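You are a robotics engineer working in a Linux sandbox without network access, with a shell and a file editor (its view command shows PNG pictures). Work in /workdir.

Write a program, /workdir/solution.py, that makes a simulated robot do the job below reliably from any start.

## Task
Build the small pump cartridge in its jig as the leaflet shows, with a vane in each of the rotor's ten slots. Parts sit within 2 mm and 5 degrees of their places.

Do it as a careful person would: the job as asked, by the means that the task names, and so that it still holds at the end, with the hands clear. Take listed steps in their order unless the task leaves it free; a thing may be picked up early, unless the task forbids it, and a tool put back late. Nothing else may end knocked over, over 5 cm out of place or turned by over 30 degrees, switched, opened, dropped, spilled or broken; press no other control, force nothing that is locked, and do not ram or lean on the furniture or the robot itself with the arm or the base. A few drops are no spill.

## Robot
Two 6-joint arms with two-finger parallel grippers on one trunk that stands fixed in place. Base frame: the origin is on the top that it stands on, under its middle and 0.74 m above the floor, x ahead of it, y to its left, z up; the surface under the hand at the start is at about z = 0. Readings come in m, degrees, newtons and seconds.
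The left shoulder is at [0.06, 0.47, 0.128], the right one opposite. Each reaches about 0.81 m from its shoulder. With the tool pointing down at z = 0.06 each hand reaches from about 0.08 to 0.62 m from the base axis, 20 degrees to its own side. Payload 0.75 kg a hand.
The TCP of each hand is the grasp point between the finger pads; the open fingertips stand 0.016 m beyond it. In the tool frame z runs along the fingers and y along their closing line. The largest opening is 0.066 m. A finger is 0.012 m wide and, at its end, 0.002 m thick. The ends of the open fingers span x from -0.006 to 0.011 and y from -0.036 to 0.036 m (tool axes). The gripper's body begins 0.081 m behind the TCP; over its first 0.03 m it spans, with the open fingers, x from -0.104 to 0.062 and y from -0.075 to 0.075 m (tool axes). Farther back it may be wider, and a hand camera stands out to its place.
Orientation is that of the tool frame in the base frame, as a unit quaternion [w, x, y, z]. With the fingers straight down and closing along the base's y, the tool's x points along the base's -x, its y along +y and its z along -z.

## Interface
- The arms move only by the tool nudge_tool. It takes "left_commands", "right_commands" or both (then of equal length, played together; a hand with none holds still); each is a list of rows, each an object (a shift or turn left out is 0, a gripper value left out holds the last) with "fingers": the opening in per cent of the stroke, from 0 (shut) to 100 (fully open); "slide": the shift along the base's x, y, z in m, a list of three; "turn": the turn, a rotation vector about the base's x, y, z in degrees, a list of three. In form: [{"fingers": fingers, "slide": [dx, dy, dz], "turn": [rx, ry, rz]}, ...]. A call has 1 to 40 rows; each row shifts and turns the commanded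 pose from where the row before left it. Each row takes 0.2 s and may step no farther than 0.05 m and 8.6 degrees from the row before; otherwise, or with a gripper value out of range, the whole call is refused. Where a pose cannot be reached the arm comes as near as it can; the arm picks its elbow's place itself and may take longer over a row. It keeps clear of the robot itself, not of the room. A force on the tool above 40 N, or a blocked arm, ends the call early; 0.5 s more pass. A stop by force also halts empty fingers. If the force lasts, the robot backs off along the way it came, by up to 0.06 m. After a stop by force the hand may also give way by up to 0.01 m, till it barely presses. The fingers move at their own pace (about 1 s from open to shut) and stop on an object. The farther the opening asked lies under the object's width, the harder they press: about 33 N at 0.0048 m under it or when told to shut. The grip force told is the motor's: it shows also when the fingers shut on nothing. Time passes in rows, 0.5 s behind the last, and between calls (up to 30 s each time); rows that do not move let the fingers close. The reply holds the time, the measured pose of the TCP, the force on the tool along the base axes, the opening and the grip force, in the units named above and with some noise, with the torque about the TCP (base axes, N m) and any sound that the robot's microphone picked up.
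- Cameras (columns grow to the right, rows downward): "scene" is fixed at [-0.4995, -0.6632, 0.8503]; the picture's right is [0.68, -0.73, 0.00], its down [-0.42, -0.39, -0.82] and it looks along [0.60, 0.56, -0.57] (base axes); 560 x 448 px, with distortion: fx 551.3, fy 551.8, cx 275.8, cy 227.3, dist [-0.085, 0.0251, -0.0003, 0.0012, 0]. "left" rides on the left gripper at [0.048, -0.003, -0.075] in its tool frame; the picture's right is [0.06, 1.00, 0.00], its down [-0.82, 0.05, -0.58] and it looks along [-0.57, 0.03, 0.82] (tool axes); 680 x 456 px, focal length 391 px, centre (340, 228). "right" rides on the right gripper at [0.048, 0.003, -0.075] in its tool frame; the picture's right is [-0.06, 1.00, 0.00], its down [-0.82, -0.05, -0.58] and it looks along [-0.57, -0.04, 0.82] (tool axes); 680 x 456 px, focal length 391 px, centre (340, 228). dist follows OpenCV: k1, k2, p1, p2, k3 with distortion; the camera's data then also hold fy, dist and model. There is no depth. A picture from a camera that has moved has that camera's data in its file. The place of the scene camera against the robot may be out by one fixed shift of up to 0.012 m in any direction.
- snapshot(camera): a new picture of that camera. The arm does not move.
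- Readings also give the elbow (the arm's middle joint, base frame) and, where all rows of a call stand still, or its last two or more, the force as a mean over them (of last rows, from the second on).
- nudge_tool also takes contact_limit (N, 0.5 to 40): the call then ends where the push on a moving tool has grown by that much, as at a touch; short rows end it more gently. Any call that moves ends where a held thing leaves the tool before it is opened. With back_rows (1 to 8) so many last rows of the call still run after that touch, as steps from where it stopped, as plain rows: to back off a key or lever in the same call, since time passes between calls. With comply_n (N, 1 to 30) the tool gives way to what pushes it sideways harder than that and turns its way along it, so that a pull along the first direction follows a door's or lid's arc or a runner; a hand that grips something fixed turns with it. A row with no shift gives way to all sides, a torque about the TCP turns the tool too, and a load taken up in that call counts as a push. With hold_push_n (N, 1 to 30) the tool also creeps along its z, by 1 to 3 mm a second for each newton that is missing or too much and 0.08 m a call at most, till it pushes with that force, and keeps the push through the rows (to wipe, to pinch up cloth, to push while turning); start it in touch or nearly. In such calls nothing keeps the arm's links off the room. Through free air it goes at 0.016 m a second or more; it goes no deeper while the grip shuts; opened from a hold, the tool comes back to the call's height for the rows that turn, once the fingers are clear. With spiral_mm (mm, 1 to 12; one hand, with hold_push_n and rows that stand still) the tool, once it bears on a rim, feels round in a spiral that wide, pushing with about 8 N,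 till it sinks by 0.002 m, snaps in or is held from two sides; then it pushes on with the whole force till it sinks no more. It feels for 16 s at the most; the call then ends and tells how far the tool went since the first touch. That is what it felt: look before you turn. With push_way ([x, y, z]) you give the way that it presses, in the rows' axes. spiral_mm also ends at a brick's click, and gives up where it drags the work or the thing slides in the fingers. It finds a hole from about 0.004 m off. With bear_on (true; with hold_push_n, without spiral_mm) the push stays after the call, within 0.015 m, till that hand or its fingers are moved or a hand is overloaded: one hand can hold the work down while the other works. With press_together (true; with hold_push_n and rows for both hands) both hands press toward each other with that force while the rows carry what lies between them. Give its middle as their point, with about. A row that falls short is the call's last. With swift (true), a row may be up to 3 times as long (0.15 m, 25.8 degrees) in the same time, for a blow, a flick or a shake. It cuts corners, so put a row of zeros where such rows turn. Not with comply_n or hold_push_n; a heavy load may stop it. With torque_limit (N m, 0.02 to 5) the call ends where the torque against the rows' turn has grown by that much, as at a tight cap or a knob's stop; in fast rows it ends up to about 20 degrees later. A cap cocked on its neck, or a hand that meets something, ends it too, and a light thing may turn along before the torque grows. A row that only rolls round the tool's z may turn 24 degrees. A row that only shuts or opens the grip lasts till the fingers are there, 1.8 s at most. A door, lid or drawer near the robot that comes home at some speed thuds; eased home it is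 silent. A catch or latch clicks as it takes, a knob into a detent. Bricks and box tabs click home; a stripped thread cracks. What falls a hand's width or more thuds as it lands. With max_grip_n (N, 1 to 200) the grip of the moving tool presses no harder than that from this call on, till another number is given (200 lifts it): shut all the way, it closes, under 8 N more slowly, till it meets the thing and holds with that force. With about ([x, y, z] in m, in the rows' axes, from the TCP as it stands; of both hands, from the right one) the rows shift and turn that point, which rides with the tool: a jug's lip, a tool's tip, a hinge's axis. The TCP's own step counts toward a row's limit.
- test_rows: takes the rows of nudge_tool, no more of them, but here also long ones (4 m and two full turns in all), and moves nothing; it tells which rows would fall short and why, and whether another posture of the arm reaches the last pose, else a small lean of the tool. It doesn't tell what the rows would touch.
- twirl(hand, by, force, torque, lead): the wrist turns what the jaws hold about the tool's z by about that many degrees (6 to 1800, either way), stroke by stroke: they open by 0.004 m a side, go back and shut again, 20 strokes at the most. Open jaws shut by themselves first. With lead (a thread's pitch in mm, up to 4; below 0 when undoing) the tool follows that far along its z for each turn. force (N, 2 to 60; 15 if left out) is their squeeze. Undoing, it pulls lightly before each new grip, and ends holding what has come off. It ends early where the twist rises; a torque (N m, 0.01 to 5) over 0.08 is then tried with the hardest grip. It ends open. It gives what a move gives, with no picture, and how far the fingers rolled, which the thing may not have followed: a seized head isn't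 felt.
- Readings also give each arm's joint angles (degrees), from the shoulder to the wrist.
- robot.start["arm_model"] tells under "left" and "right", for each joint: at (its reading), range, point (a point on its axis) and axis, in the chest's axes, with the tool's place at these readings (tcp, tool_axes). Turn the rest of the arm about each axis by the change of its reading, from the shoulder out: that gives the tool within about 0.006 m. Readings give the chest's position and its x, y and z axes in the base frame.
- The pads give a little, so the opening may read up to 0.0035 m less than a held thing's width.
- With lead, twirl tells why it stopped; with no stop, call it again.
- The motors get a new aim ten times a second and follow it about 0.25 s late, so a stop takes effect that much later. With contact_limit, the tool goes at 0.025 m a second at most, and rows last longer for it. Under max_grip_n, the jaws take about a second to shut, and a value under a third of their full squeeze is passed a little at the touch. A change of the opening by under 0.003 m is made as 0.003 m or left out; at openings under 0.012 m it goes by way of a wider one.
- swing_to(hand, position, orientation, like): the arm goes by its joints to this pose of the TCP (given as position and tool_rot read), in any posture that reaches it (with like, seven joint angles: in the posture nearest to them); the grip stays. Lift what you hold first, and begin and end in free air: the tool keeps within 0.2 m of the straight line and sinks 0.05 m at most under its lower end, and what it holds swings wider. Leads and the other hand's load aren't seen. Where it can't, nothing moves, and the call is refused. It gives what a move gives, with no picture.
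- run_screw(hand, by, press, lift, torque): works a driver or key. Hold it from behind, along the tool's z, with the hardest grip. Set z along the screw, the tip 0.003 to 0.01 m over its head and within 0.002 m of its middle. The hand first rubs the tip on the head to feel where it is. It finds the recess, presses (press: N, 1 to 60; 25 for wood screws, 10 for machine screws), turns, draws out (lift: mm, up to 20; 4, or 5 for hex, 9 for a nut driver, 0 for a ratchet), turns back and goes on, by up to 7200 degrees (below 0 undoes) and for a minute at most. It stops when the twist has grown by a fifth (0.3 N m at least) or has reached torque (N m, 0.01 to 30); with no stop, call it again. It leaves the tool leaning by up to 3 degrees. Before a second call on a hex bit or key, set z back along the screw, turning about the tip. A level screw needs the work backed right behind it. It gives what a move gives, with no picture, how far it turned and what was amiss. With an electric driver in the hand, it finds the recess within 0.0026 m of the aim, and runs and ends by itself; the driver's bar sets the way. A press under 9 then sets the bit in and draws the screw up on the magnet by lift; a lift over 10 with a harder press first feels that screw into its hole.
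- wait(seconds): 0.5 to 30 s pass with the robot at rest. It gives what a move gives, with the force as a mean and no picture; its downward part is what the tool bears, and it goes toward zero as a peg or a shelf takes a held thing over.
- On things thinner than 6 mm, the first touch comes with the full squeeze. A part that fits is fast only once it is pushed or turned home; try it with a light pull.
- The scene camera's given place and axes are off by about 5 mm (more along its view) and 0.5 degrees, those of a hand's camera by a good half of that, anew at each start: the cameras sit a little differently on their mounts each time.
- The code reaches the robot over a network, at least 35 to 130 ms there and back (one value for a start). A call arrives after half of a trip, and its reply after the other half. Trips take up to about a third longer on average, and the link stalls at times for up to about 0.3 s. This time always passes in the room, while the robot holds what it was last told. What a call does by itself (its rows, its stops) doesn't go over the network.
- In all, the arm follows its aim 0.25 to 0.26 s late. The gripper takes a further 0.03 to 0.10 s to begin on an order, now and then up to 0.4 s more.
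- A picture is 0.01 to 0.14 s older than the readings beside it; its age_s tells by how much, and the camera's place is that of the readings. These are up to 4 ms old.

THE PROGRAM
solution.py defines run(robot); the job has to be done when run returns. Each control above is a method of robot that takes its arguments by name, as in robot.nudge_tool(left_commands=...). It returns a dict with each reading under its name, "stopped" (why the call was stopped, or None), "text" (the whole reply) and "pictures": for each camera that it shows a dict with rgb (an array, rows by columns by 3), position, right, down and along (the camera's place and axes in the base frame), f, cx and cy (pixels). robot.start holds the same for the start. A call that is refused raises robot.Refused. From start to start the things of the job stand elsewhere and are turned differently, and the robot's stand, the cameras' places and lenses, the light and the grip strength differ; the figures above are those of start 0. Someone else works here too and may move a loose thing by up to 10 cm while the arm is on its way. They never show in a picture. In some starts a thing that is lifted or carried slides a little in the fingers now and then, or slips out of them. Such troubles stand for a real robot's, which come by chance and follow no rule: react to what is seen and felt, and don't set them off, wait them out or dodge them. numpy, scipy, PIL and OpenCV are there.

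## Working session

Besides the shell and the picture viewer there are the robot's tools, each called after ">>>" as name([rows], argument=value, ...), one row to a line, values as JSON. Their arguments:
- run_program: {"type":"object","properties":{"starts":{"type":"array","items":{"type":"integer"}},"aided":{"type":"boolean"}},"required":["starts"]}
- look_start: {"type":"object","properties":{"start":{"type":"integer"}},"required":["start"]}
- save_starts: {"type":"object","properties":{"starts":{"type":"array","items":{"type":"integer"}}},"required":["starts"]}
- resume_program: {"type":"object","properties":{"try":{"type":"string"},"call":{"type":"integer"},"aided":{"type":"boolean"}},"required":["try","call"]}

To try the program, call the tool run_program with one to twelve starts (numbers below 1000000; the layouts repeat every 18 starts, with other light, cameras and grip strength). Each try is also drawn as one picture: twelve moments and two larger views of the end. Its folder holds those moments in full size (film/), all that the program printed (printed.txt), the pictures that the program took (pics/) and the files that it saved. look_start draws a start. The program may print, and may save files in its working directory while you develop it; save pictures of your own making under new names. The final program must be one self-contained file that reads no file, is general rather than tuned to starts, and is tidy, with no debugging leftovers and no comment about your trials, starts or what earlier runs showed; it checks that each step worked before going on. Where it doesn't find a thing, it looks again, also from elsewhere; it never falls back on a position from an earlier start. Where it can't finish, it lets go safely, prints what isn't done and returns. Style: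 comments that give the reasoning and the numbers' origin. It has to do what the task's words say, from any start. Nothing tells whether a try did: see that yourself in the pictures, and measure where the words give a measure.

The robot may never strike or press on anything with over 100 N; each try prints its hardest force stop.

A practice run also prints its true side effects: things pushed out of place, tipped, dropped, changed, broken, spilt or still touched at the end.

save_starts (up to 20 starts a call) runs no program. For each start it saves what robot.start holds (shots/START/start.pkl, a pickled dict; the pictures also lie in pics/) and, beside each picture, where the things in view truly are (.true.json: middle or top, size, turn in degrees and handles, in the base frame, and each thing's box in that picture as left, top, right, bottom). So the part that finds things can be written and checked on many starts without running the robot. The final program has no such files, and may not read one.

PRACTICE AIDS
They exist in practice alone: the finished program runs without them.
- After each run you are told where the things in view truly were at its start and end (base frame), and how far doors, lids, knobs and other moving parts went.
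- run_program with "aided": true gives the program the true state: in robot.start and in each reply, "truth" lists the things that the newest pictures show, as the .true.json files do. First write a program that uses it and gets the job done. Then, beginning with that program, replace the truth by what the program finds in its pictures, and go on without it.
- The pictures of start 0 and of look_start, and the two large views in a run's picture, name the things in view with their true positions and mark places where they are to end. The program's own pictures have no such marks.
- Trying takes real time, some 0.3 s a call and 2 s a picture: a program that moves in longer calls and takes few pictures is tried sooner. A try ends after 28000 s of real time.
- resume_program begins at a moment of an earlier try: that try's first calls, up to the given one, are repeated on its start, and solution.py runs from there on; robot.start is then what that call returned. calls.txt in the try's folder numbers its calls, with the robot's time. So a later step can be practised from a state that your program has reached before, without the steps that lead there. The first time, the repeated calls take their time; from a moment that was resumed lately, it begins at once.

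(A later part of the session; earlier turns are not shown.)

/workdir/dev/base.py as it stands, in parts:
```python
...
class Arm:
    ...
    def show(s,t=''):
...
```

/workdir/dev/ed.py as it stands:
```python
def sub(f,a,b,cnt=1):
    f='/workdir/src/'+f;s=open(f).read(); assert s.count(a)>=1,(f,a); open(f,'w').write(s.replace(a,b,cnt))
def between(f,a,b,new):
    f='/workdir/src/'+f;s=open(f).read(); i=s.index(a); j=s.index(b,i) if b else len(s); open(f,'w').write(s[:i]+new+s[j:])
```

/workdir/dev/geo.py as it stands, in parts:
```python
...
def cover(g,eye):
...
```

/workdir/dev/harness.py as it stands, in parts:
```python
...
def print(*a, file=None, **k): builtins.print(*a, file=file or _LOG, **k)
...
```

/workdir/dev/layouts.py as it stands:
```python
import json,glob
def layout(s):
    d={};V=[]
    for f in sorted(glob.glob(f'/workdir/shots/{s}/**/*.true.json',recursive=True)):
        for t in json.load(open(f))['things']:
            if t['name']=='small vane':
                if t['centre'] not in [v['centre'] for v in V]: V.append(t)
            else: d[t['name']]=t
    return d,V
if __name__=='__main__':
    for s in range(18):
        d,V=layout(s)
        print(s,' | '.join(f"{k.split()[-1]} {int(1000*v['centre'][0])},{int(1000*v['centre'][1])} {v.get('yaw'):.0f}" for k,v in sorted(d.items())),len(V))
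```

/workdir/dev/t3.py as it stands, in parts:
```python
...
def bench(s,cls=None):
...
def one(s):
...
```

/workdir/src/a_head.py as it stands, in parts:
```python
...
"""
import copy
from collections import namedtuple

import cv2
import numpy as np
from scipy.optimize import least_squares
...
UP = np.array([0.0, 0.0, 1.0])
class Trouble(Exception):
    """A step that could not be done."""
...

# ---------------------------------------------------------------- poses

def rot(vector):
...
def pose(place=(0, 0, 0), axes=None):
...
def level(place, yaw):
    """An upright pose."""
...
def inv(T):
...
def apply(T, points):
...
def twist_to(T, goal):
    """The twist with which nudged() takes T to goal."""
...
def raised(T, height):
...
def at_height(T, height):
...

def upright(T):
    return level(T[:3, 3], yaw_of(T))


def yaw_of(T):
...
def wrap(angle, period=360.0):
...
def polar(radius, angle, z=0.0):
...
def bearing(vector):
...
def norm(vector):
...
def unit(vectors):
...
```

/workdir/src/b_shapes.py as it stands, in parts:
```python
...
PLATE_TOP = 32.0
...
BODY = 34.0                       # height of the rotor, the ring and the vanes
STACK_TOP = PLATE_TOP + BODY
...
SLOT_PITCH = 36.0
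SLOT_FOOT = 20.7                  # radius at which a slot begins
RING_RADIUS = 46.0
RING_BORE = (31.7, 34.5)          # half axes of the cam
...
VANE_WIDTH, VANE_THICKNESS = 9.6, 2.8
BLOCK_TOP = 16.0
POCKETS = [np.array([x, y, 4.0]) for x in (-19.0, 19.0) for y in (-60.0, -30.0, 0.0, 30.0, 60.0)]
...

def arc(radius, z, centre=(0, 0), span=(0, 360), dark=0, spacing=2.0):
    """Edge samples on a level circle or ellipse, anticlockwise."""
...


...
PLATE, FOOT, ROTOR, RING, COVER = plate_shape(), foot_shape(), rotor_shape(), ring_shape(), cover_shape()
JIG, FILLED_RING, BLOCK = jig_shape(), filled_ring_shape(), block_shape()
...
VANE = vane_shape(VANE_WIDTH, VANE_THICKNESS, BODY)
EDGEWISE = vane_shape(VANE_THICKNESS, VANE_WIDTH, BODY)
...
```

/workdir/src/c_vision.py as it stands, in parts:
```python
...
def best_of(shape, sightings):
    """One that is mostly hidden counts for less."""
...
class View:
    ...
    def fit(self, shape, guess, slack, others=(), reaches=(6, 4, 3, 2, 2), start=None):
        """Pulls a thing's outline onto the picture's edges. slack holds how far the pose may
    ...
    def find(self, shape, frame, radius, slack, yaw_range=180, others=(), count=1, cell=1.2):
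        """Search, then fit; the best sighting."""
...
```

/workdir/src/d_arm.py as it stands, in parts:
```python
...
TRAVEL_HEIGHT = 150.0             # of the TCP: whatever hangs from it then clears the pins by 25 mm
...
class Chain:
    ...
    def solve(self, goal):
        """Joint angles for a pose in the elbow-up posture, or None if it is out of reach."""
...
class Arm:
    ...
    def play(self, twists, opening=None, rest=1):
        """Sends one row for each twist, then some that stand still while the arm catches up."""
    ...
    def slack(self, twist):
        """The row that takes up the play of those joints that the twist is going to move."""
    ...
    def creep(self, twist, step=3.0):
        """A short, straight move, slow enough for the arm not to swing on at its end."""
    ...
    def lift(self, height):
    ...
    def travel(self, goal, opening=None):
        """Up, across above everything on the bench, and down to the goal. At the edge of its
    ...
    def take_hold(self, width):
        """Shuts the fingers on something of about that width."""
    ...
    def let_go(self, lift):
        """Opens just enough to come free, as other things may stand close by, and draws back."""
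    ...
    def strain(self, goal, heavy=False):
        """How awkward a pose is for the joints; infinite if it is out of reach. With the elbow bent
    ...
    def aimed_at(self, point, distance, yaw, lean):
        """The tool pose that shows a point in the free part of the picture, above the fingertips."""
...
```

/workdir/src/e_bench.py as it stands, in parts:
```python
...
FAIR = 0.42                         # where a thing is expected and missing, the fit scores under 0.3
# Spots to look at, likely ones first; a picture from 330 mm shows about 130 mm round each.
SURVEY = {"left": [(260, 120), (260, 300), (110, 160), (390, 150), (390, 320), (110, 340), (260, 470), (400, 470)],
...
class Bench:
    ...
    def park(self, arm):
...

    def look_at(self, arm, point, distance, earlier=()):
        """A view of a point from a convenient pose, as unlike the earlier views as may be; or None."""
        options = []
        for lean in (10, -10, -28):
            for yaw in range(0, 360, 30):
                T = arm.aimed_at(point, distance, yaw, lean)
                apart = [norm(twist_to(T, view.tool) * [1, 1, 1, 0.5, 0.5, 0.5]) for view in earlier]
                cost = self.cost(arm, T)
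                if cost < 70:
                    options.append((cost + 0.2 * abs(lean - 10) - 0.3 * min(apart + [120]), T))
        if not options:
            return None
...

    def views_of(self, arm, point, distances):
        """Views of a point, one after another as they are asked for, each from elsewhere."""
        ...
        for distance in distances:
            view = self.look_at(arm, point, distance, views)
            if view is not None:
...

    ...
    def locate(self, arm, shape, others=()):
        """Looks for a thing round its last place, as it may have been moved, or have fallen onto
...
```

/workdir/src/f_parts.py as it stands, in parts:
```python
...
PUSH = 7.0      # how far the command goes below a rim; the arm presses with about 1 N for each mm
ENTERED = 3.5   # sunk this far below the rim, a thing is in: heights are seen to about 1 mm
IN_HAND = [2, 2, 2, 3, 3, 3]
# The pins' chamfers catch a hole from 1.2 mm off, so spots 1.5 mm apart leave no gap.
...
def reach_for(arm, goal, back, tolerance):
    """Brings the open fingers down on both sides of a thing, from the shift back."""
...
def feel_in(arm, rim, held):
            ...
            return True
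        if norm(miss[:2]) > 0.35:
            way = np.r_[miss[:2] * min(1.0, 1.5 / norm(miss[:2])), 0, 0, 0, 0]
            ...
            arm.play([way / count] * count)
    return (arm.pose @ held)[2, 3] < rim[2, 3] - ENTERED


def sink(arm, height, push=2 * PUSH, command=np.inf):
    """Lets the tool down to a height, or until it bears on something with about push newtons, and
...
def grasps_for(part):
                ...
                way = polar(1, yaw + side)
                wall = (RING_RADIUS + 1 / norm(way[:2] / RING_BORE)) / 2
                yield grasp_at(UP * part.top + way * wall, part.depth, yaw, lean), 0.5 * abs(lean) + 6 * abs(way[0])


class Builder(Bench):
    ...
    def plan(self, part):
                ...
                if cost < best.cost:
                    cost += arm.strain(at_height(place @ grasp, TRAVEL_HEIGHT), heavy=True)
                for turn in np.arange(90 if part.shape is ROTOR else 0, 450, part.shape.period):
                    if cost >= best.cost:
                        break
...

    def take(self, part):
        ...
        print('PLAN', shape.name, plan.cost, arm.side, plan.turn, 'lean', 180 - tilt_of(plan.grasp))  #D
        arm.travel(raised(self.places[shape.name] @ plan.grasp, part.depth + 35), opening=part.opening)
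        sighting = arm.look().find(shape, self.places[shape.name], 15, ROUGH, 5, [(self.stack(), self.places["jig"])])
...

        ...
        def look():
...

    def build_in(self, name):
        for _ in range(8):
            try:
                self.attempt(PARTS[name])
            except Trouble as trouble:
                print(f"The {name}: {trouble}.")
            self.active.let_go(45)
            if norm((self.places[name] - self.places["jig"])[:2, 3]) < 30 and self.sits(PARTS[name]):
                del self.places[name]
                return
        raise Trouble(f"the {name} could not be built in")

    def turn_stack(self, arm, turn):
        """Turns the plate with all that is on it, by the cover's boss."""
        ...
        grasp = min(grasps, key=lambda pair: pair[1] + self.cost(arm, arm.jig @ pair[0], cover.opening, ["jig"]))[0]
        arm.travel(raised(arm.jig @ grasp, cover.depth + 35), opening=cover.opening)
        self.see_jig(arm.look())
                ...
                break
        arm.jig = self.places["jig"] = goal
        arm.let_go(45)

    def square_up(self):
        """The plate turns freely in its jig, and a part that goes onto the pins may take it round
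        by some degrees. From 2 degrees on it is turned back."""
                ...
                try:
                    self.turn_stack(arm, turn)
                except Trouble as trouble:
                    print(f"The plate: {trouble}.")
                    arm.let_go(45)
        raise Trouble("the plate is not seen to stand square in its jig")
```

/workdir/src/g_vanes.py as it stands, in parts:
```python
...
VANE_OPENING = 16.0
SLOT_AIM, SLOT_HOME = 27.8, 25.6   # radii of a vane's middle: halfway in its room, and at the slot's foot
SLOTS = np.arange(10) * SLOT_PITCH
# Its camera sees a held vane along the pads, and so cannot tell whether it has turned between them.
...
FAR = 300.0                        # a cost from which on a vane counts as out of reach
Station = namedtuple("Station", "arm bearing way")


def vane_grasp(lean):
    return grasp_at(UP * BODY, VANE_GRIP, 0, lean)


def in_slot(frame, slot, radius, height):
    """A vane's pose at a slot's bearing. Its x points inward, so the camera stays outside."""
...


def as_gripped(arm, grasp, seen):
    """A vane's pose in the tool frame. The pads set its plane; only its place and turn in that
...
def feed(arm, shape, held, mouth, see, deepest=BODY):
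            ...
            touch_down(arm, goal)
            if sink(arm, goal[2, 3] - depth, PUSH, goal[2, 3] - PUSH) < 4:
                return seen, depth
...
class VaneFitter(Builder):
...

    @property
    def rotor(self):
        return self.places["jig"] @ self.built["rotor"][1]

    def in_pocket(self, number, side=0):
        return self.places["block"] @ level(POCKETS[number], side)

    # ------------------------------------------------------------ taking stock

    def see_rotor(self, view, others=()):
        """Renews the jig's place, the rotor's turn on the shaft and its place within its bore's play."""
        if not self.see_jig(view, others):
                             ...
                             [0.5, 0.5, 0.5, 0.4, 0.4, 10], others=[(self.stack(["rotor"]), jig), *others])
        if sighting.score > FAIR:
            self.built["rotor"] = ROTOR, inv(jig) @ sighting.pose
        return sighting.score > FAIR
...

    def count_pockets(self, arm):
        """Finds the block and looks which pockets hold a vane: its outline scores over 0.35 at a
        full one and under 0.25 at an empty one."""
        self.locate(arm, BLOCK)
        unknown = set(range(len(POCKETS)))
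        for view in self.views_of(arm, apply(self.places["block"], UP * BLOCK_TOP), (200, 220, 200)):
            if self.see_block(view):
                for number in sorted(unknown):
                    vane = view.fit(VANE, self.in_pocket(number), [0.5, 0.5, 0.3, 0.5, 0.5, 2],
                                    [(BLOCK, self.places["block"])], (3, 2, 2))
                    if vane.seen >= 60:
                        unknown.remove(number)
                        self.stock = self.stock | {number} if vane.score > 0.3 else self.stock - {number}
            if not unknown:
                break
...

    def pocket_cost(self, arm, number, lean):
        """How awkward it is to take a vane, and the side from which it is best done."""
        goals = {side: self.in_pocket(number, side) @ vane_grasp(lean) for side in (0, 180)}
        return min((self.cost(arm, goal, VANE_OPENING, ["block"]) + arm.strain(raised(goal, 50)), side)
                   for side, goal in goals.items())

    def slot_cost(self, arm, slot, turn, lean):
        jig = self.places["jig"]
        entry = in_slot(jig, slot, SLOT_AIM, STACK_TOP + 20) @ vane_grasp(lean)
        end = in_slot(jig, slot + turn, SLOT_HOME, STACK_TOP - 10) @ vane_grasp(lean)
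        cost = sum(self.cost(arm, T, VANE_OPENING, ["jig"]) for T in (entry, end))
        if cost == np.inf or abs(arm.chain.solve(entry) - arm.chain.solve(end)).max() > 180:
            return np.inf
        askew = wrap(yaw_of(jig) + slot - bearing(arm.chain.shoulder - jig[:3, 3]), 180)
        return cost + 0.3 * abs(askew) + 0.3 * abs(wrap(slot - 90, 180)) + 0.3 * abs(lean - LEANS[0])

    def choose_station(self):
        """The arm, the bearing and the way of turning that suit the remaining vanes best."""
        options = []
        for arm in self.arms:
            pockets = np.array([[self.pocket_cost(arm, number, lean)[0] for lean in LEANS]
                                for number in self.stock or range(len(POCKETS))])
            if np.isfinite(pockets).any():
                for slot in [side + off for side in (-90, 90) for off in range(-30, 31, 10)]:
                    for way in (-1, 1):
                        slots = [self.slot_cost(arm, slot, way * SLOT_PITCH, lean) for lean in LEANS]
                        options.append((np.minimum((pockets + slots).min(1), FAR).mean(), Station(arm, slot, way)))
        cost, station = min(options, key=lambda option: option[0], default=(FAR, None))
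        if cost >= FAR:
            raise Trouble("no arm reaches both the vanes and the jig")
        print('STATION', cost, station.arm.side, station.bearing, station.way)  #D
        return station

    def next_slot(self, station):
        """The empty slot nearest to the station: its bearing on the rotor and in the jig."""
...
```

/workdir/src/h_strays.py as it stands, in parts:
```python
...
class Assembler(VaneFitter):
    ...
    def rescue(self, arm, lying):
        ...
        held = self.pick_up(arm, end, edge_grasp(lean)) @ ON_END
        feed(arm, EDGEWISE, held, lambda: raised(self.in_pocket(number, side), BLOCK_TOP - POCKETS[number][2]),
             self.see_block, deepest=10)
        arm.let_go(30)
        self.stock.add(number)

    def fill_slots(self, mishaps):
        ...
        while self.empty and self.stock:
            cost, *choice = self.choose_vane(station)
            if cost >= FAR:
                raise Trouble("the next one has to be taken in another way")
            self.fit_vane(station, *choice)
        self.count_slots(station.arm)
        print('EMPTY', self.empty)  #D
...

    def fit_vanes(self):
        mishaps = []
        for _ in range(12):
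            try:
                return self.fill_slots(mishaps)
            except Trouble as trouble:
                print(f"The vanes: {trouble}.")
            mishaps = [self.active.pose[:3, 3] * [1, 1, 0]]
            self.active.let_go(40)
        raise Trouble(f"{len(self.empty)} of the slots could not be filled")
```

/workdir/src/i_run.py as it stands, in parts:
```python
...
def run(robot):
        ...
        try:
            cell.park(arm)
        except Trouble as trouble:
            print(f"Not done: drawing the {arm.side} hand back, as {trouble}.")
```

```bash
cd /workdir && cp -r src old/src_029 && cd dev && python3 - <<'E'
from ed import *
sub('a_head.py','''import copy
from collections import namedtuple
''','''import copy
from collections import namedtuple
from contextlib import contextmanager
from itertools import product
''')
sub('a_head.py','''# ---------------------------------------------------------------- poses
''','''@contextmanager
def tolerating(subject):
    """Tells what went wrong and goes on, so that the caller can try again."""
    try:
        yield
    except Trouble as trouble:
        print(f"{subject}: {trouble}.")


# ---------------------------------------------------------------- poses
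''')
sub('a_head.py','''def upright(T):''','''def backed(T, height):
    """A tool pose drawn back along the fingers till it is that much higher. However the tool
    leans, what lay between them then stays in its camera's picture."""
    return T @ pose(UP * height / T[2, 2])


def upright(T):''')
sub('b_shapes.py','''def arc(radius''','''def cam_radius(angle):
    return 1 / norm(polar(1, angle)[:2] / RING_BORE)


def arc(radius''')
sub('e_bench.py','''    def look_at(self, arm, point, distance, earlier=()):
        """A view of a point from a convenient pose, as unlike the earlier views as may be; or None."""
        options = []
        for lean in (10, -10, -28):
            for yaw in range(0, 360, 30):
                T = arm.aimed_at(point, distance, yaw, lean)
                apart = [norm(twist_to(T, view.tool) * [1, 1, 1, 0.5, 0.5, 0.5]) for view in earlier]
                cost = self.cost(arm, T)
                if cost < 70:
                    options.append((cost + 0.2 * abs(lean - 10) - 0.3 * min(apart + [120]), T))
''','''    def look_at(self, arm, point, distance, earlier=(), leans=STEEP):
        """A view of a point from a convenient pose, as unlike the earlier views as may be; or None."""
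        options = []
        for lean, yaw in product(leans, range(0, 360, 30)):
            T = arm.aimed_at(point, distance, yaw, lean)
            apart = [norm(twist_to(T, view.tool) * [1, 1, 1, 0.5, 0.5, 0.5]) for view in earlier]
            cost = self.cost(arm, T)
            if cost < 70:
                options.append((cost + 0.2 * abs(lean - leans[0]) - 0.3 * min(apart + [120]), T))
''')
sub('e_bench.py','''    def views_of(self, arm, point, distances):''','''    def views_of(self, arm, point, distances, leans=STEEP):''')
sub('e_bench.py','''self.look_at(arm, point, distance, views)''','''self.look_at(arm, point, distance, views, leans)''')
sub('e_bench.py','''# Spots to look at,''','''STEEP, OBLIQUE = (10, -10, -28), (-10, -28)   # the tool's leans for looking, the best first
# Spots to look at,''')
# parts
sub('f_parts.py','''ENTERED = 3.5   # sunk this far below the rim, a thing is in: heights are seen to about 1 mm''',
'''ENTERED = 6.3   # this far below the rim, a part is in: the cover sinks by 9 mm on both pins, by 4.5 mm on one''')
between('f_parts.py','''        if norm(miss[:2]) > 0.35:''','''    return (arm.pose @ held)[2, 3] < rim''','''        way = np.r_[miss[:2] * min(1.0, 1.5 / norm(miss[:2])), 0, 0, 0, 0] * (norm(miss[:2]) > 0.35)
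        way += arm.slack(way)
        way[2] = min(0.0, -miss[2] - PUSH - command)
        command += way[2]
        count = int(max(norm(way[:2]) / 0.6, -way[2] / 1.5)) + 1
        arm.play([way / count] * count)
''')
sub('f_parts.py','''                wall = (RING_RADIUS + 1 / norm(way[:2] / RING_BORE)) / 2
''','''                wall = (RING_RADIUS + cam_radius(yaw + side)) / 2
''')
sub('f_parts.py','''                    cost += arm.strain(at_height(place @ grasp, TRAVEL_HEIGHT), heavy=True)
''','''                    cost += arm.strain(at_height(place @ grasp, TRAVEL_HEIGHT), heavy=True)
                    cost += self.cost(arm, backed(place @ grasp, part.depth + HOVER), part.opening, [name]) / 2
''')
sub('f_parts.py','arm.travel(raised(self.places[shape.name] @ plan.grasp, part.depth + 35)','arm.travel(backed(self.places[shape.name] @ plan.grasp, part.depth + HOVER)')
sub('f_parts.py','arm.travel(raised(arm.jig @ grasp, cover.depth + 35)','arm.travel(backed(arm.jig @ grasp, cover.depth + HOVER)')
sub('f_parts.py','''IN_HAND = ''','''HOVER = 35.0    # height of the fingertips above a thing for the last look before it is gripped
IN_HAND = ''')
between('f_parts.py','''    def build_in(self, name):''','''    def turn_stack''','''    def build_in(self, name):
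        """Goes on until the part is seen in its place; even one that has slipped may have got there."""
        for _ in range(8):
            with tolerating(f"The {name}"):
                self.attempt(PARTS[name])
            with tolerating(f"The {name}"):
                self.active.let_go(45)
                if norm((self.places[name] - self.places["jig"])[:2, 3]) < 30 and self.sits(PARTS[name]):
                    del self.places[name]
                    return
        raise Trouble(f"the {name} could not be built in")

''')
sub('f_parts.py','''        arm.jig = self.places["jig"] = goal
        arm.let_go(45)
''','''        arm.jig = self.places["jig"] = goal
''')
sub('f_parts.py','''                try:
                    self.turn_stack(arm, turn)
                except Trouble as trouble:
                    print(f"The plate: {trouble}.")
                    arm.let_go(45)
''','''                with tolerating("The plate"):
                    self.turn_stack(arm, turn)
                arm.let_go(45)
''')
between('i_run.py','''        try:
            cell.park(arm)''',None,'''        with tolerating(f"Not done: drawing the {arm.side} hand back"):
            cell.park(arm)
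''')
# vanes
sub('g_vanes.py','''SLOT_AIM, SLOT_HOME = 27.8, 25.6   # radii of a vane's middle: halfway in its room, and at the slot's foot
''','''SLOT_HOME = 25.6                   # radius of a vane's middle at the slot's foot
''')
sub('g_vanes.py','''Station = namedtuple("Station", "arm bearing way")
''','''Station = namedtuple("Station", "arm bearing way")
# number, side: the pocket, and from where it is approached; slot: its bearing on the rotor;
# facing: the vane's bearing against the slot's; turn: of the rotor afterwards
Move = namedtuple("Move", "cost number side lean slot facing turn")
''')
between('g_vanes.py','def in_slot(','def as_gripped','''def aim_radius(angle):
    """Where a vane's middle goes in at a bearing in the jig: halfway from the slot's foot to the cam's chamfer."""
    return (SLOT_FOOT + cam_radius(angle) + 0.4) / 2


def in_slot(frame, slot, radius, height, facing):
    """A vane's pose at a slot's bearing. Facing 180, its x points inward and the camera stays outside."""
    return frame @ level(polar(radius, slot, height), slot + facing)


''')
sub('g_vanes.py','goal[2, 3] - PUSH) < 4:','goal[2, 3] - PUSH) < 2.5:')
sub('g_vanes.py','''    def in_pocket(self, number, side=0):
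        return self.places["block"] @ level(POCKETS[number], side)
''','''    @property
    def turned(self):
        return yaw_of(self.built["rotor"][1])

    def in_pocket(self, number, side=0):
        return self.places["block"] @ level(POCKETS[number], side)

    def over_pocket(self, number, side, lean):
        """The tool's pose for the last look at a vane; from a little behind, its faces show."""
        return backed(self.in_pocket(number, side) @ pose([-10, 0, 0]) @ vane_grasp(lean), HOVER)
''')
between('g_vanes.py','''        jig = self.places["jig"]
        sighting = view.find(ROTOR''','''        if sighting.score > FAIR:
            self.built["rotor"]''','''        jig = self.places["jig"]
        expected, others = jig @ level(UP * PLATE_TOP, self.turned), [(self.stack(["rotor"]), jig), *others]
        sighting = best_of(ROTOR, [view.fit(ROTOR, expected, [0.5, 0.5, 0.5, 0.4, 0.4, 3], others),
                                   view.find(ROTOR, expected, 2, [0.5, 0.5, 0.5, 0.4, 0.4, 10], others=others)])
''')
between('g_vanes.py','''    def count_pockets''','''            if not unknown:''','''    def count_pockets(self, arm):
        """Finds the block and looks which pockets hold a vane. From over 20 degrees off the vertical,
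        its outline scores over 0.35 at a full pocket and under 0.25 at an empty one."""
        self.locate(arm, BLOCK)
        unknown = set(range(len(POCKETS)))
        for view in self.views_of(arm, apply(self.places["block"], UP * BLOCK_TOP), (200, 220, 200), OBLIQUE):
            if self.see_block(view):
                for number in sorted(unknown):
                    vane = view.fit(VANE, self.in_pocket(number), [0.5, 0.5, 0.3, 0.5, 0.5, 2],
                                    [(BLOCK, self.places["block"])], (3, 2, 2))
                    if vane.seen >= 60 and unit((view.camera - vane.pose)[:3, 3])[2] < np.cos(np.radians(20)):
                        unknown.remove(number)
                        self.stock = self.stock | {number} if vane.score > 0.3 else self.stock - {number}
''')
between('g_vanes.py','''    def pocket_cost''','''    def choose_station''','''    def pocket_cost(self, arm, number, lean):
        """How awkward it is to take a vane, and the side from which it is best done."""
        def cost(side):
            goal = self.in_pocket(number, side) @ vane_grasp(lean)
            return (self.cost(arm, goal, VANE_OPENING, ["block"]) + arm.strain(raised(goal, 50))
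                    + self.cost(arm, self.over_pocket(number, side, lean), VANE_OPENING, ["block"]) / 2)
        return min((cost(side), side) for side in (0, 180))

    def slot_cost(self, arm, there, turn, lean, facing=180):
        """How awkward it is to put a vane in at a bearing in the jig, and to turn the rotor with it."""
        jig = self.places["jig"]
        entry = in_slot(jig, there, aim_radius(there), STACK_TOP + 20, facing) @ vane_grasp(lean)
        end = in_slot(jig, there + turn, SLOT_HOME, STACK_TOP - 10, facing) @ vane_grasp(lean)
        cost = sum(self.cost(arm, T, VANE_OPENING, ["jig"]) for T in (entry, end))
        if cost == np.inf or abs(arm.chain.solve(entry) - arm.chain.solve(end)).max() > 180:
            return np.inf
        askew = wrap(yaw_of(jig) + there - bearing(arm.chain.shoulder - jig[:3, 3]), 180)
        return cost + 0.3 * (abs(askew) + abs(wrap(there - 90, 180)) + abs(lean - LEANS[0])) + 30 * (facing == 0)

''')
between('g_vanes.py','''    def next_slot''',None,'''    def choose_move(self, station):
        """The easiest way of bringing a vane into an empty slot: best into one at the station, and
        with the turn that brings the next one there."""
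        arm, best = station.arm, Move(FAR, *[None] * 6)
        pockets = {lean: min((*self.pocket_cost(arm, number, lean), number) for number in self.stock) for lean in LEANS}
        to_station = {slot: wrap(station.bearing - self.turned - slot) for slot in self.empty}
        for slot in sorted(self.empty, key=lambda slot: abs(to_station[slot])):
            wanted = min((turn for other, turn in to_station.items() if other != slot),
                         key=lambda turn: abs(turn - station.way * SLOT_PITCH), default=0)
            wanted = np.clip(wanted, -1.5 * SLOT_PITCH, 1.5 * SLOT_PITCH)
            for lean, facing, turn in product(LEANS, (180, 0), (wanted, 0)):
                cost, side, number = pockets[lean]
                cost += 0.6 * abs(to_station[slot]) + 2 * abs(wanted - turn)
                if cost < best.cost:
                    cost += self.slot_cost(arm, slot + self.turned, turn, lean, facing)
                if cost < best.cost:
                    best = Move(cost, number, side, lean, slot, facing, turn)
        if best.cost == FAR:
            raise Trouble("the next one has to be taken in another way")
        return best

    # ------------------------------------------------------------ one vane

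    def take_vane(self, arm, number, side, lean):
        """Grips the vane in a pocket and returns its pose in the tool frame."""
        grasp = vane_grasp(lean)
        arm.travel(self.over_pocket(number, side, lean), opening=VANE_OPENING)
        view = arm.look()
        if not self.see_block(view):
            raise Trouble("the block is no longer where it was")
        self.stock.remove(number)
        vane = view.fit(VANE, self.in_pocket(number, side), [1, 1, 0.3, 0.5, 0.5, 2], [(BLOCK, self.places["block"])])
        if vane.score < FAIR:
            raise Trouble("its pocket is empty")
        reach_for(arm, vane.pose @ grasp, UP * (VANE_GRIP + 5), 0.8)
        arm.take_hold(VANE_THICKNESS)
        return as_gripped(arm, grasp, vane.pose)

    def pocket(self, arm, shape, held, number, side):
        """Stands a held vane in a pocket."""
        feed(arm, shape, held, lambda: raised(self.in_pocket(number, side), BLOCK_TOP - POCKETS[number][2]),
             self.see_block, deepest=10)
        arm.let_go(30)
        self.stock.add(number)

    def turn_rotor(self, arm, move, held, depth):
        """Leads the vane round, and inward to its slot's foot so that it stays off the cam."""
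        def tool_at(turn, radius):
            return in_slot(self.rotor, move.slot + turn, radius, BODY - depth, move.facing) @ inv(held)
        poses = list(map(tool_at, np.linspace(0, move.turn, 13),
                         np.linspace(aim_radius(move.slot + self.turned), SLOT_HOME, 13)))
        twists = [twist_to(a, b) for a, b in zip(poses, poses[1:])]
        arm.play([arm.slack(twists[0])] + twists)
        print('turned', twist_to(np.eye(4), inv(poses[-1] @ held) @ arm.pose @ held), arm.force)  #D
        # Friction keeps the arm about 2 mm short of its command.
        arm.creep(twist_to(arm.pose, tool_at(move.turn, SLOT_HOME - 2)) * [1, 1, 0, 0, 0, 1], step=1.5)
        print('turned', twist_to(np.eye(4), inv(poses[-1] @ held) @ arm.pose @ held), arm.force)  #D
        self.built["rotor"] = ROTOR, self.built["rotor"][1] @ level((0, 0, 0), move.turn)

    def fit_vane(self, arm, move):
        """Brings a vane from its pocket into a slot, turns the rotor on with it, and looks whether it is in."""
        def mouth():
            return in_slot(self.rotor, move.slot, aim_radius(move.slot + self.turned), BODY, move.facing)
        print('VANE', move, round(move.slot + self.turned))  #D
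        held = self.take_vane(arm, move.number, move.side, move.lean)
        try:
            arm.lift(35)
            held, depth = feed(arm, VANE, held, mouth, self.see_rotor)
        except Trouble:
            if arm.holding:
                self.pocket(arm, VANE, held, move.number, move.side)
            raise
        self.turn_rotor(arm, move, held, depth)
        arm.let_go(30)
        view = arm.look()
        if self.see_rotor(view) and slot_is_filled(view, self.rotor, move.slot):
            self.empty.remove(move.slot)
            return
        before = len(self.empty)
        self.count_slots(arm)
        if len(self.empty) >= before:
            raise Trouble("it has not ended up in its slot")
''')
sub('h_strays.py','''        feed(arm, EDGEWISE, held, lambda: raised(self.in_pocket(number, side), BLOCK_TOP - POCKETS[number][2]),
             self.see_block, deepest=10)
        arm.let_go(30)
        self.stock.add(number)
''','''        self.pocket(arm, EDGEWISE, held, number, side)
''')
sub('h_strays.py','''            cost, *choice = self.choose_vane(station)
            if cost >= FAR:
                raise Trouble("the next one has to be taken in another way")
            self.fit_vane(station, *choice)
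''','''            self.fit_vane(station.arm, self.choose_move(station))
''')
between('h_strays.py','''    def fit_vanes''',None,'''    def fit_vanes(self):
        mishaps = []
        for _ in range(12):
            with tolerating("The vanes"):
                return self.fill_slots(mishaps)
            arm = self.active
            mishaps = [arm.pose[:3, 3] * [1, 1, 0]]
            with tolerating("The vanes"):
                if arm.holding:
                    sink(arm, arm.pose[2, 3] - 20, PUSH)
                arm.let_go(40)
        raise Trouble(f"{len(self.empty)} of the slots could not be filled")
''')
E
cat t3.py; cd .. && dev/build.sh dev dev/x7.py
```

```text
from lib import *
from layouts import layout
class R: start=pickle.load(open('/workdir/shots/0/start.pkl','rb'))
JIGS={4:(270,0),10:(220,-50),16:(170,0)}
def bench(s,cls=None):
    d,V=layout(s);b=(cls or Builder)(R);b.active=b.arms[0]
    for k,n in(('jig','outlet plate'),('rotor','slotted rotor'),('ring','small cam ring'),('cover','inlet cover'),('block','vane block')):
        if n in d: b.places[k]=level(np.r_[d[n]['centre'][:2],0]*1000,d[n]['yaw']+(0 if k=='rotor' else 90))
    if s in JIGS: b.places['jig']=level((*JIGS[s],0),0)
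    if s==16: b.places['block']=level((79,-150,0),6)
    return b
def desc(b,p):
    pl=b.plan(p)
    if pl.arm is None: return p.shape.name+' NONE'
    G=b.places[p.shape.name]@pl.grasp;H=b.places['jig']@level(UP*p.seat,pl.turn)@pl.grasp
    q=[pl.arm.chain.solve(at_height(T,150)) for T in(G,H)]
    return '%s %s c%3.0f lean%3.0f el %3.0f %3.0f'%(p.shape.name,pl.arm.side[0],pl.cost,np.degrees(np.arcsin(-G[2,0])),q[0][2],q[1][2])
def one(s):
    b=bench(s);out=[];t=time.time()
    for n,p in PARTS.items():
        out.append(desc(b,p));del b.places[n]
    return '%2d '%s+' | '.join(out)+' %.1fs'%(time.time()-t)
if __name__=='__main__':
  from multiprocessing import Pool
  for l in Pool(6).map(one,range(18)): print(l)
```

```bash
cd /workdir/dev && cat lib.py | head -30; cat > t5.py <<'E'
from t3 import *
def one(s):
    b=bench(s,Assembler);t=time.time()
    for k in('rotor','ring'): del b.places[k]
    b.active=b.arms[1];b.built['rotor']=ROTOR,level(UP*32,18)
    out=[]
    try:
        st=b.choose_station()
        while b.empty:
            m=b.choose_move(st);out.append('%d:%.0f/%d/%.0f/%.0f%s'%(m.number,m.cost,m.lean,wrap(m.slot+b.turned),m.turn,'' if m.facing else 'F'))
            b.stock.remove(m.number);b.empty.remove(m.slot);b.built['rotor']=ROTOR,b.built['rotor'][1]@level((0,0,0),m.turn)
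    except Trouble as e: out.append(str(e))
    return '%d %s %d %d '%(s,st.arm.side[0],st.bearing,st.way)+' '.join(out)+' %.0fs'%(time.time()-t)
from multiprocessing import Pool
for l in Pool(2).map(one,range(18)): print(l)
E
python3 t3.py; python3 t5.py | grep -v STATION
```

```text
"""offline helpers: loads the src files into one namespace"""
import sys,glob,pickle,time; sys.path.insert(0,'/workdir/dev')
for _f in sorted(glob.glob('/workdir/src/[a-y]_*.py')): exec(compile(open(_f).read(),_f,'exec'))
from mont import mont
np.set_printoptions(linewidth=200,suppress=True,precision=2)
def rd(r,h):
    w,x,y,z=r[h+'_tool_rot'];return pose(np.array(r[h+'_position'])*1000,Rotation.from_quat([x,y,z,w]).as_matrix())
def nominal(h):
    s=1 if h=='left' else -1
    al=unit(np.array([-.5738,.0345*s,.8183]));ri=np.array([.06*s,.9982,0]);ri=unit(ri-al*(ri@al))
    return pose([47.6,-2.9*s,-75.7],np.array([ri,np.cross(al,ri),al]).T)
def overlay(v,items,s=2,box=None,rot180=True):
    L=[it if isinstance(it,np.ndarray) else (v.outline(it[0],it[1],it[2] if len(it)>2 else ())[1]) for it in items]
    uv=np.vstack(L+[np.zeros((0,2))])
    if box is None and len(uv): lo=np.maximum(uv.min(0)-12,0).astype(int);hi=np.minimum(uv.max(0)+12,[679,455]).astype(int)
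    else: box=box or (0,0,680,456);lo,hi=np.array(box[:2]),np.array(box[2:])
    im=cv2.resize(v.rgb[lo[1]:hi[1],lo[0]:hi[0]].astype(np.uint8),None,fx=s,fy=s,interpolation=cv2.INTER_CUBIC).copy()
    for k,u_ in enumerate(L):
        for u in u_: cv2.circle(im,tuple(np.round(((u-lo+.5)*s-.5)*16).astype(int)),10 if s<3 else 14,[(255,0,0),(0,255,0),(255,255,0),(255,0,255),(0,255,255)][k%5],-1,cv2.LINE_AA,4)
    return im[::-1,::-1].copy() if rot180 else im
SH={s.name:s for s in(JIG,ROTOR,RING,COVER,BLOCK,VANE)}
def view(run,n):
    d=pickle.load(open(f'/workdir/runs/{run}/v{n:03d}.pkl','rb'))
    v=View(dict(rgb=cv2.imdecode(d['jpg'],1),f=d['f'],cx=340,cy=228),d['tool'],d['mount'],d['opening']);v.d=d;return v
def fits(run,n): return [(SH.get(f[1]),*f[2:]) for f in pickle.load(open(f'/workdir/runs/{run}/fits.pkl','rb')) if f[0]==n]
def PT(T): return '(%.1f %.1f %.1f)' % tuple(T[:3, 3])
def P(T): return '(%.1f %.1f %.1f y%.1f t%.1f)' % (*T[:3, 3], yaw_of(T), tilt_of(T))
 0 rotor l c  8 lean  0 el  94  73 | ring l c 26 lean-18 el 117  67 | cover l c 38 lean-18 el  68  85 12.1s
 1 rotor l c 80 lean 18 el 103  90 | ring l c 16 lean  0 el 134  84 | cover l c 34 lean  0 el  81  73 7.3s
 2 rotor l c 32 lean-32 el 123  75 | ring l c 51 lean  0 el 107  89 | cover l c 12 lean  0 el 123  97 10.0s
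 3 rotor l c 12 lean  0 el 130 103 | ring l c 13 lean  0 el 118  94 | cover l c 15 lean  0 el  95 103 4.9s
 4 rotor r c 52 lean 18 el  69  74 | ring l c  9 lean  0 el 113  70 | cover l c 35 lean 18 el  96  75 10.7s
 5 rotor l c 31 lean-32 el 128  72 | ring l c 12 lean  0 el 121  88 | cover l c 12 lean  0 el 116  97 6.8s
 6 rotor l c  8 lean  0 el  97  72 | ring l c 11 lean  0 el 130  84 | cover l c 51 lean 18 el  91  90 4.5s
 7 rotor l c 11 lean  0 el 124  97 | ring l c 17 lean  0 el 112  92 | cover l c 28 lean 18 el  71  83 7.9s
 8 rotor l c  8 lean  0 el  95  73 | ring l c 13 lean  0 el 141  82 | cover l c 45 lean 18 el 101  88 4.5s
 9 rotor l c 37 lean-10 el  88  90 | ring l c 15 lean  0 el 118  90 | cover l c 21 lean-18 el 118  96 6.3s
10 rotor r c 12 lean  0 el  72  79 | ring l c 40 lean-40 el 135  73 | cover l c 23 lean 18 el  86  66 16.7s
11 rotor l c 12 lean  0 el 134  97 | ring l c 16 lean  0 el 127  88 | cover l c 46 lean 18 el  85  85 5.5s
12 rotor l c 12 lean  0 el 118  97 | ring l c 27 lean-18 el 113  77 | cover l c 28 lean 18 el  73 102 11.8s
13 rotor l c 32 lean-32 el 109  72 | ring l c 13 lean  0 el 122  84 | cover l c 81 lean 18 el 102  75 8.4s
14 rotor l c 13 lean  0 el  88  92 | ring l c 13 lean  0 el 119 101 | cover l c 41 lean-32 el 123  63 8.1s
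15 rotor l c 28 lean-18 el  89  70 | ring l c 13 lean  0 el 117  84 | cover l c 47 lean 18 el 109  88 7.7s
16 rotor l c 22 lean-18 el  76  72 | ring l c 23 lean-18 el 111  76 | cover l c 16 lean-18 el  88  69 10.6s
17 rotor l c 10 lean  0 el 128  73 | ring l c 16 lean-18 el  94  74 | cover l c 18 lean  0 el  91  73 3.9s
0 r -110 1 5:36/-15/-90/52 6:23/-8/-110/36 7:25/0/-110/36 1:25/0/-110/36 0:26/0/-110/36 8:26/0/-110/36 9:27/-22/-110/36 4:28/-22/-110/36 3:28/-22/-110/54 2:51/-8/-128/0 8s
1 r -110 1 6:41/-22/-90/52 5:28/-22/-110/36 7:29/-22/-110/36 8:33/-22/-110/36 1:33/-34/-110/36 0:33/-28/-110/36 2:34/-34/-110/36 9:37/-22/-110/36 3:42/-34/-110/54 4:85/-28/-128/0 7s
2 l -90 -1 8:22/-22/-90/-36 9:22/-22/-90/-36 7:23/-15/-90/-36 6:23/-15/-90/-36 4:24/-15/-90/-36 2:24/-8/-90/-36 3:25/-8/-90/-36 1:26/-8/-90/-36 the next one has to be taken in another way 8s
3 l 90 1 5:29/-22/90/36 6:29/-22/90/36 7:30/-22/90/36 8:30/-22/90/36 9:31/-22/90/36 0:35/-34/90/36 1:36/-34/90/36 2:36/-34/90/36 3:37/-34/90/36 4:39/-34/90/0 7s
4 r -100 -1 7:29/-15/-90/-46 8:23/-8/-100/-36 6:24/-15/-100/-36 5:24/-15/-100/-36 9:24/0/-100/-36 1:24/-15/-100/-36 0:24/-15/-100/-36 2:25/-8/-100/-36 3:25/0/-100/-36 4:29/-22/-100/0 7s
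5 r -90 -1 5:37/-22/-90/-36 6:38/-22/-90/-36 0:40/-22/-90/-36 7:43/-22/-90/-36 3:43/-22/-90/-36 2:43/-22/-90/-36 4:43/-22/-90/-36 1:43/-22/-90/-36 8:43/-22/-90/-36 9:35/-22/-90/0 9s
6 r -110 1 9:40/-22/-90/52 4:27/-22/-110/36 8:27/-22/-110/36 3:27/-22/-110/36 7:28/-22/-110/36 2:28/-22/-110/36 6:28/-22/-110/36 1:28/-22/-110/36 5:29/-22/-110/54 0:60/-22/-128/0 7s
7 r -100 1 7:38/-34/-90/26 8:32/-34/-100/36 6:32/-34/-100/36 5:33/-34/-100/36 4:34/-34/-100/36 3:34/-34/-100/36 2:35/-41/-100/36 1:36/-41/-100/36 0:36/-41/-100/36 9:56/-22/-100/0 8s
8 r -110 1 9:41/-22/-90/52 4:27/-22/-110/36 8:27/-22/-110/36 3:28/-22/-110/36 7:28/-22/-110/36 2:28/-22/-110/36 6:28/-22/-110/36 1:28/-22/-110/36 5:29/-22/-110/54 0:55/-15/-128/0 7s
9 r -90 -1 5:37/-22/-90/-36 6:37/-22/-90/-36 0:38/-22/-90/-36 7:39/-22/-90/-36 1:41/-22/-90/-36 3:43/-22/-90/-36 4:43/-22/-90/-36 2:43/-22/-90/-36 8:43/-22/-90/-36 9:35/-22/-90/0 9s
10 r -110 1 9:42/-22/-90/52 4:29/-22/-110/36 8:29/-22/-110/36 3:30/-22/-110/36 7:30/-22/-110/36 2:30/-22/-110/36 6:30/-22/-110/36 5:31/-22/-110/36 1:31/-22/-110/54 0:69/-22/-128/0 7s
11 l 120 1 7:30/0/126/30 8:25/0/120/36 9:25/-8/120/36 6:27/0/120/36 4:27/0/120/36 3:29/-22/120/36 2:30/-22/120/36 1:31/-15/120/36 0:59/0/120/36 the next one has to be taken in another way 8s
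12 r -100 1 9:38/-34/-90/26 4:31/-34/-100/36 8:32/-34/-100/36 3:32/-34/-100/36 7:32/-34/-100/36 2:32/-34/-100/36 1:33/-34/-100/36 6:33/-34/-100/36 0:33/-34/-100/36 5:27/-22/-100/0 8s
13 r -90 -1 7:23/-8/-90/-36 9:23/-8/-90/-36 6:23/-8/-90/-36 8:23/-8/-90/-36 5:23/-8/-90/-36 4:23/-8/-90/-36 3:23/-8/-90/-36 2:23/-8/-90/-36 1:24/-8/-90/-36 0:24/-15/-90/0 7s
14 r -90 1 9:29/-22/-90/36 4:29/-22/-90/36 8:29/-22/-90/36 7:29/-22/-90/36 3:29/-22/-90/36 6:29/-22/-90/36 2:30/-22/-90/36 1:30/-22/-90/36 5:30/-22/-90/36 0:32/-34/-90/0 7s
15 r -110 1 9:33/-22/-90/52 8:20/-22/-110/36 7:20/-22/-110/36 1:20/-22/-110/36 2:21/-22/-110/36 0:21/-22/-110/36 3:21/-22/-110/36 4:21/-22/-110/36 6:23/-22/-110/54 5:54/-15/-128/0 8s
16 r -90 1 6:35/-22/-90/36 5:36/-22/-90/36 7:36/-28/-90/36 8:37/-34/-90/36 0:37/-28/-90/36 1:37/-34/-90/36 2:38/-41/-90/36 3:40/-41/-90/36 4:47/-41/-90/36 9:64/-22/-90/0 7s
17 r -90 -1 6:23/-8/-90/-36 5:23/-8/-90/-36 7:23/-8/-90/-36 0:24/-8/-90/-36 8:24/0/-90/-36 9:25/0/-90/-36 1:25/0/-90/-36 2:25/0/-90/-36 4:30/-15/-90/-36 3:28/-22/-90/0 7s
```

```bash
cd /workdir/dev && grep -h STATION ../runs/029_start{56,65,55}/log.txt; python3 - <<'E'
from ed import *
sub('g_vanes.py','key=lambda turn: abs(turn - station.way * SLOT_PITCH), default=0)','key=lambda turn: (station.way * turn + SLOT_PITCH / 2) % 360, default=0)')
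between('g_vanes.py','    def choose_station','    def choose_move','''    def choose_station(self):
        """The arm, the bearing and the way of turning that suit the most of the remaining vanes, and suit them best."""
        options = []
        for arm in self.arms:
            pockets = np.array([[self.pocket_cost(arm, number, lean)[0] for lean in LEANS]
                                for number in self.stock or range(len(POCKETS))])
            if pockets.min() < FAR:
                for side, off, way in product((-90, 90), range(-30, 31, 10), (-1, 1)):
                    costs = (pockets + [self.slot_cost(arm, side + off, way * SLOT_PITCH, lean) for lean in LEANS]).min(1)
                    if costs.min() < FAR:
                        options.append((sum(costs >= FAR), costs[costs < FAR].mean(), Station(arm, side + off, way)))
        if not options:
            raise Trouble("no arm reaches both the vanes and the jig")
        print('STATION', [(o[:2], o[2].arm.side, o[2][1:]) for o in sorted(options, key=lambda o: o[:2])[:1]])  #D
        return min(options, key=lambda option: option[:2])[2]

''')
E
cat > t5.py <<'E'
from t3 import *
def one(s):
    b=bench(s,Assembler);t=time.time()
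    for k in('rotor','ring'): del b.places[k]
    b.active=b.arms[1];b.built['rotor']=ROTOR,level(UP*32,18)
    out=[]
    for _ in range(3):
      try:
        st=b.choose_station();out.append('[%s %d %d]'%(st.arm.side[0],st.bearing,st.way))
        while b.empty:
            m=b.choose_move(st);out.append('%d:%.0f/%d/%.0f/%.0f%s'%(m.number,m.cost,m.lean,wrap(m.slot+b.turned),m.turn,'' if m.facing else 'F'))
            b.stock.remove(m.number);b.empty.remove(m.slot);b.built['rotor']=ROTOR,b.built['rotor'][1]@level((0,0,0),m.turn)
        break
      except Trouble as e: out.append(str(e)[:10])
    return '%d '%(s)+' '.join(out)+' %.0fs'%(time.time()-t)
from multiprocessing import Pool
for l in Pool(2).map(one,[int(a) for a in sys.argv[1:]] or range(18)): print(l)
E
python3 t5.py 0 1 2 3 11 | grep -v STATION
```

```text
STATION 25.196091346744467 left 90 -1
STATION 30.562229319158554 left 90 -1
STATION 38.5372684698613 right -110 1
STATION 58.46629288003695 left 110 1
STATION 34.72233777190886 right -110 1
STATION 26.85110198625906 right -110 1
STATION 29.334478142883096 right -90 1
STATION 35.17871781642984 left 90 1
STATION 31.07534333735358 left 90 1
STATION 27.97616267266275 left 110 -1
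STATION 21.699572352271094 left 90 -1
STATION 21.888651563201808 left 90 -1
STATION 21.888986287077742 left 90 -1
STATION 22.09413724247255 left 90 -1
STATION 33.75751935176295 left 90 1
STATION 33.905519351762955 left 90 1
STATION 33.71408931463649 right -110 1
STATION 33.7683158470445 right -110 1
STATION 18.563258134628185 right -90 1
STATION 18.61113335352917 right -90 1
STATION 29.576289665117933 left 110 -1
STATION 34.27734730973353 right -110 1
STATION 34.162575223079905 right -110 1
STATION 18.540001143195077 right -90 1
STATION 18.63899953570691 right -90 1
STATION 23.71661369144698 right -90 1
0 [r -110 1] 5:35/-15/-90/16 6:23/-8/-110/36 7:25/0/-110/36 1:25/0/-110/36 0:26/0/-110/36 8:26/0/-110/36 9:27/-22/-110/36 4:28/-22/-110/36 3:28/-22/-110/36 2:27/-22/-110/0 8s
1 [r -110 1] 6:40/-22/-90/16 5:28/-22/-110/36 7:29/-22/-110/36 8:33/-22/-110/36 1:33/-34/-110/36 0:33/-28/-110/36 2:34/-34/-110/36 9:37/-22/-110/36 3:42/-34/-110/36 4:54/-28/-110/0 7s
2 [l -90 -1] 8:22/-22/-90/-36 9:22/-22/-90/-36 7:23/-15/-90/-36 6:23/-15/-90/-36 4:24/-15/-90/-36 2:24/-8/-90/-36 3:25/-8/-90/-36 1:26/-8/-90/-36 the next o [r -110 1] 0:109/-47/-54/-20 5:29/-22/-110/0 11s
3 [l 90 1] 5:29/-22/90/36 6:29/-22/90/36 7:30/-22/90/36 8:30/-22/90/36 9:31/-22/90/36 0:35/-34/90/36 1:36/-34/90/36 2:36/-34/90/36 3:37/-34/90/36 4:39/-34/90/0 7s
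11 [l 120 1] 7:30/0/126/30 8:25/0/120/36 9:25/-8/120/36 6:27/0/120/36 4:27/0/120/36 3:29/-22/120/36 2:30/-22/120/36 1:31/-15/120/36 0:59/0/120/36 the next o [r -100 1] the next o [r -100 1] the next o 11s
```

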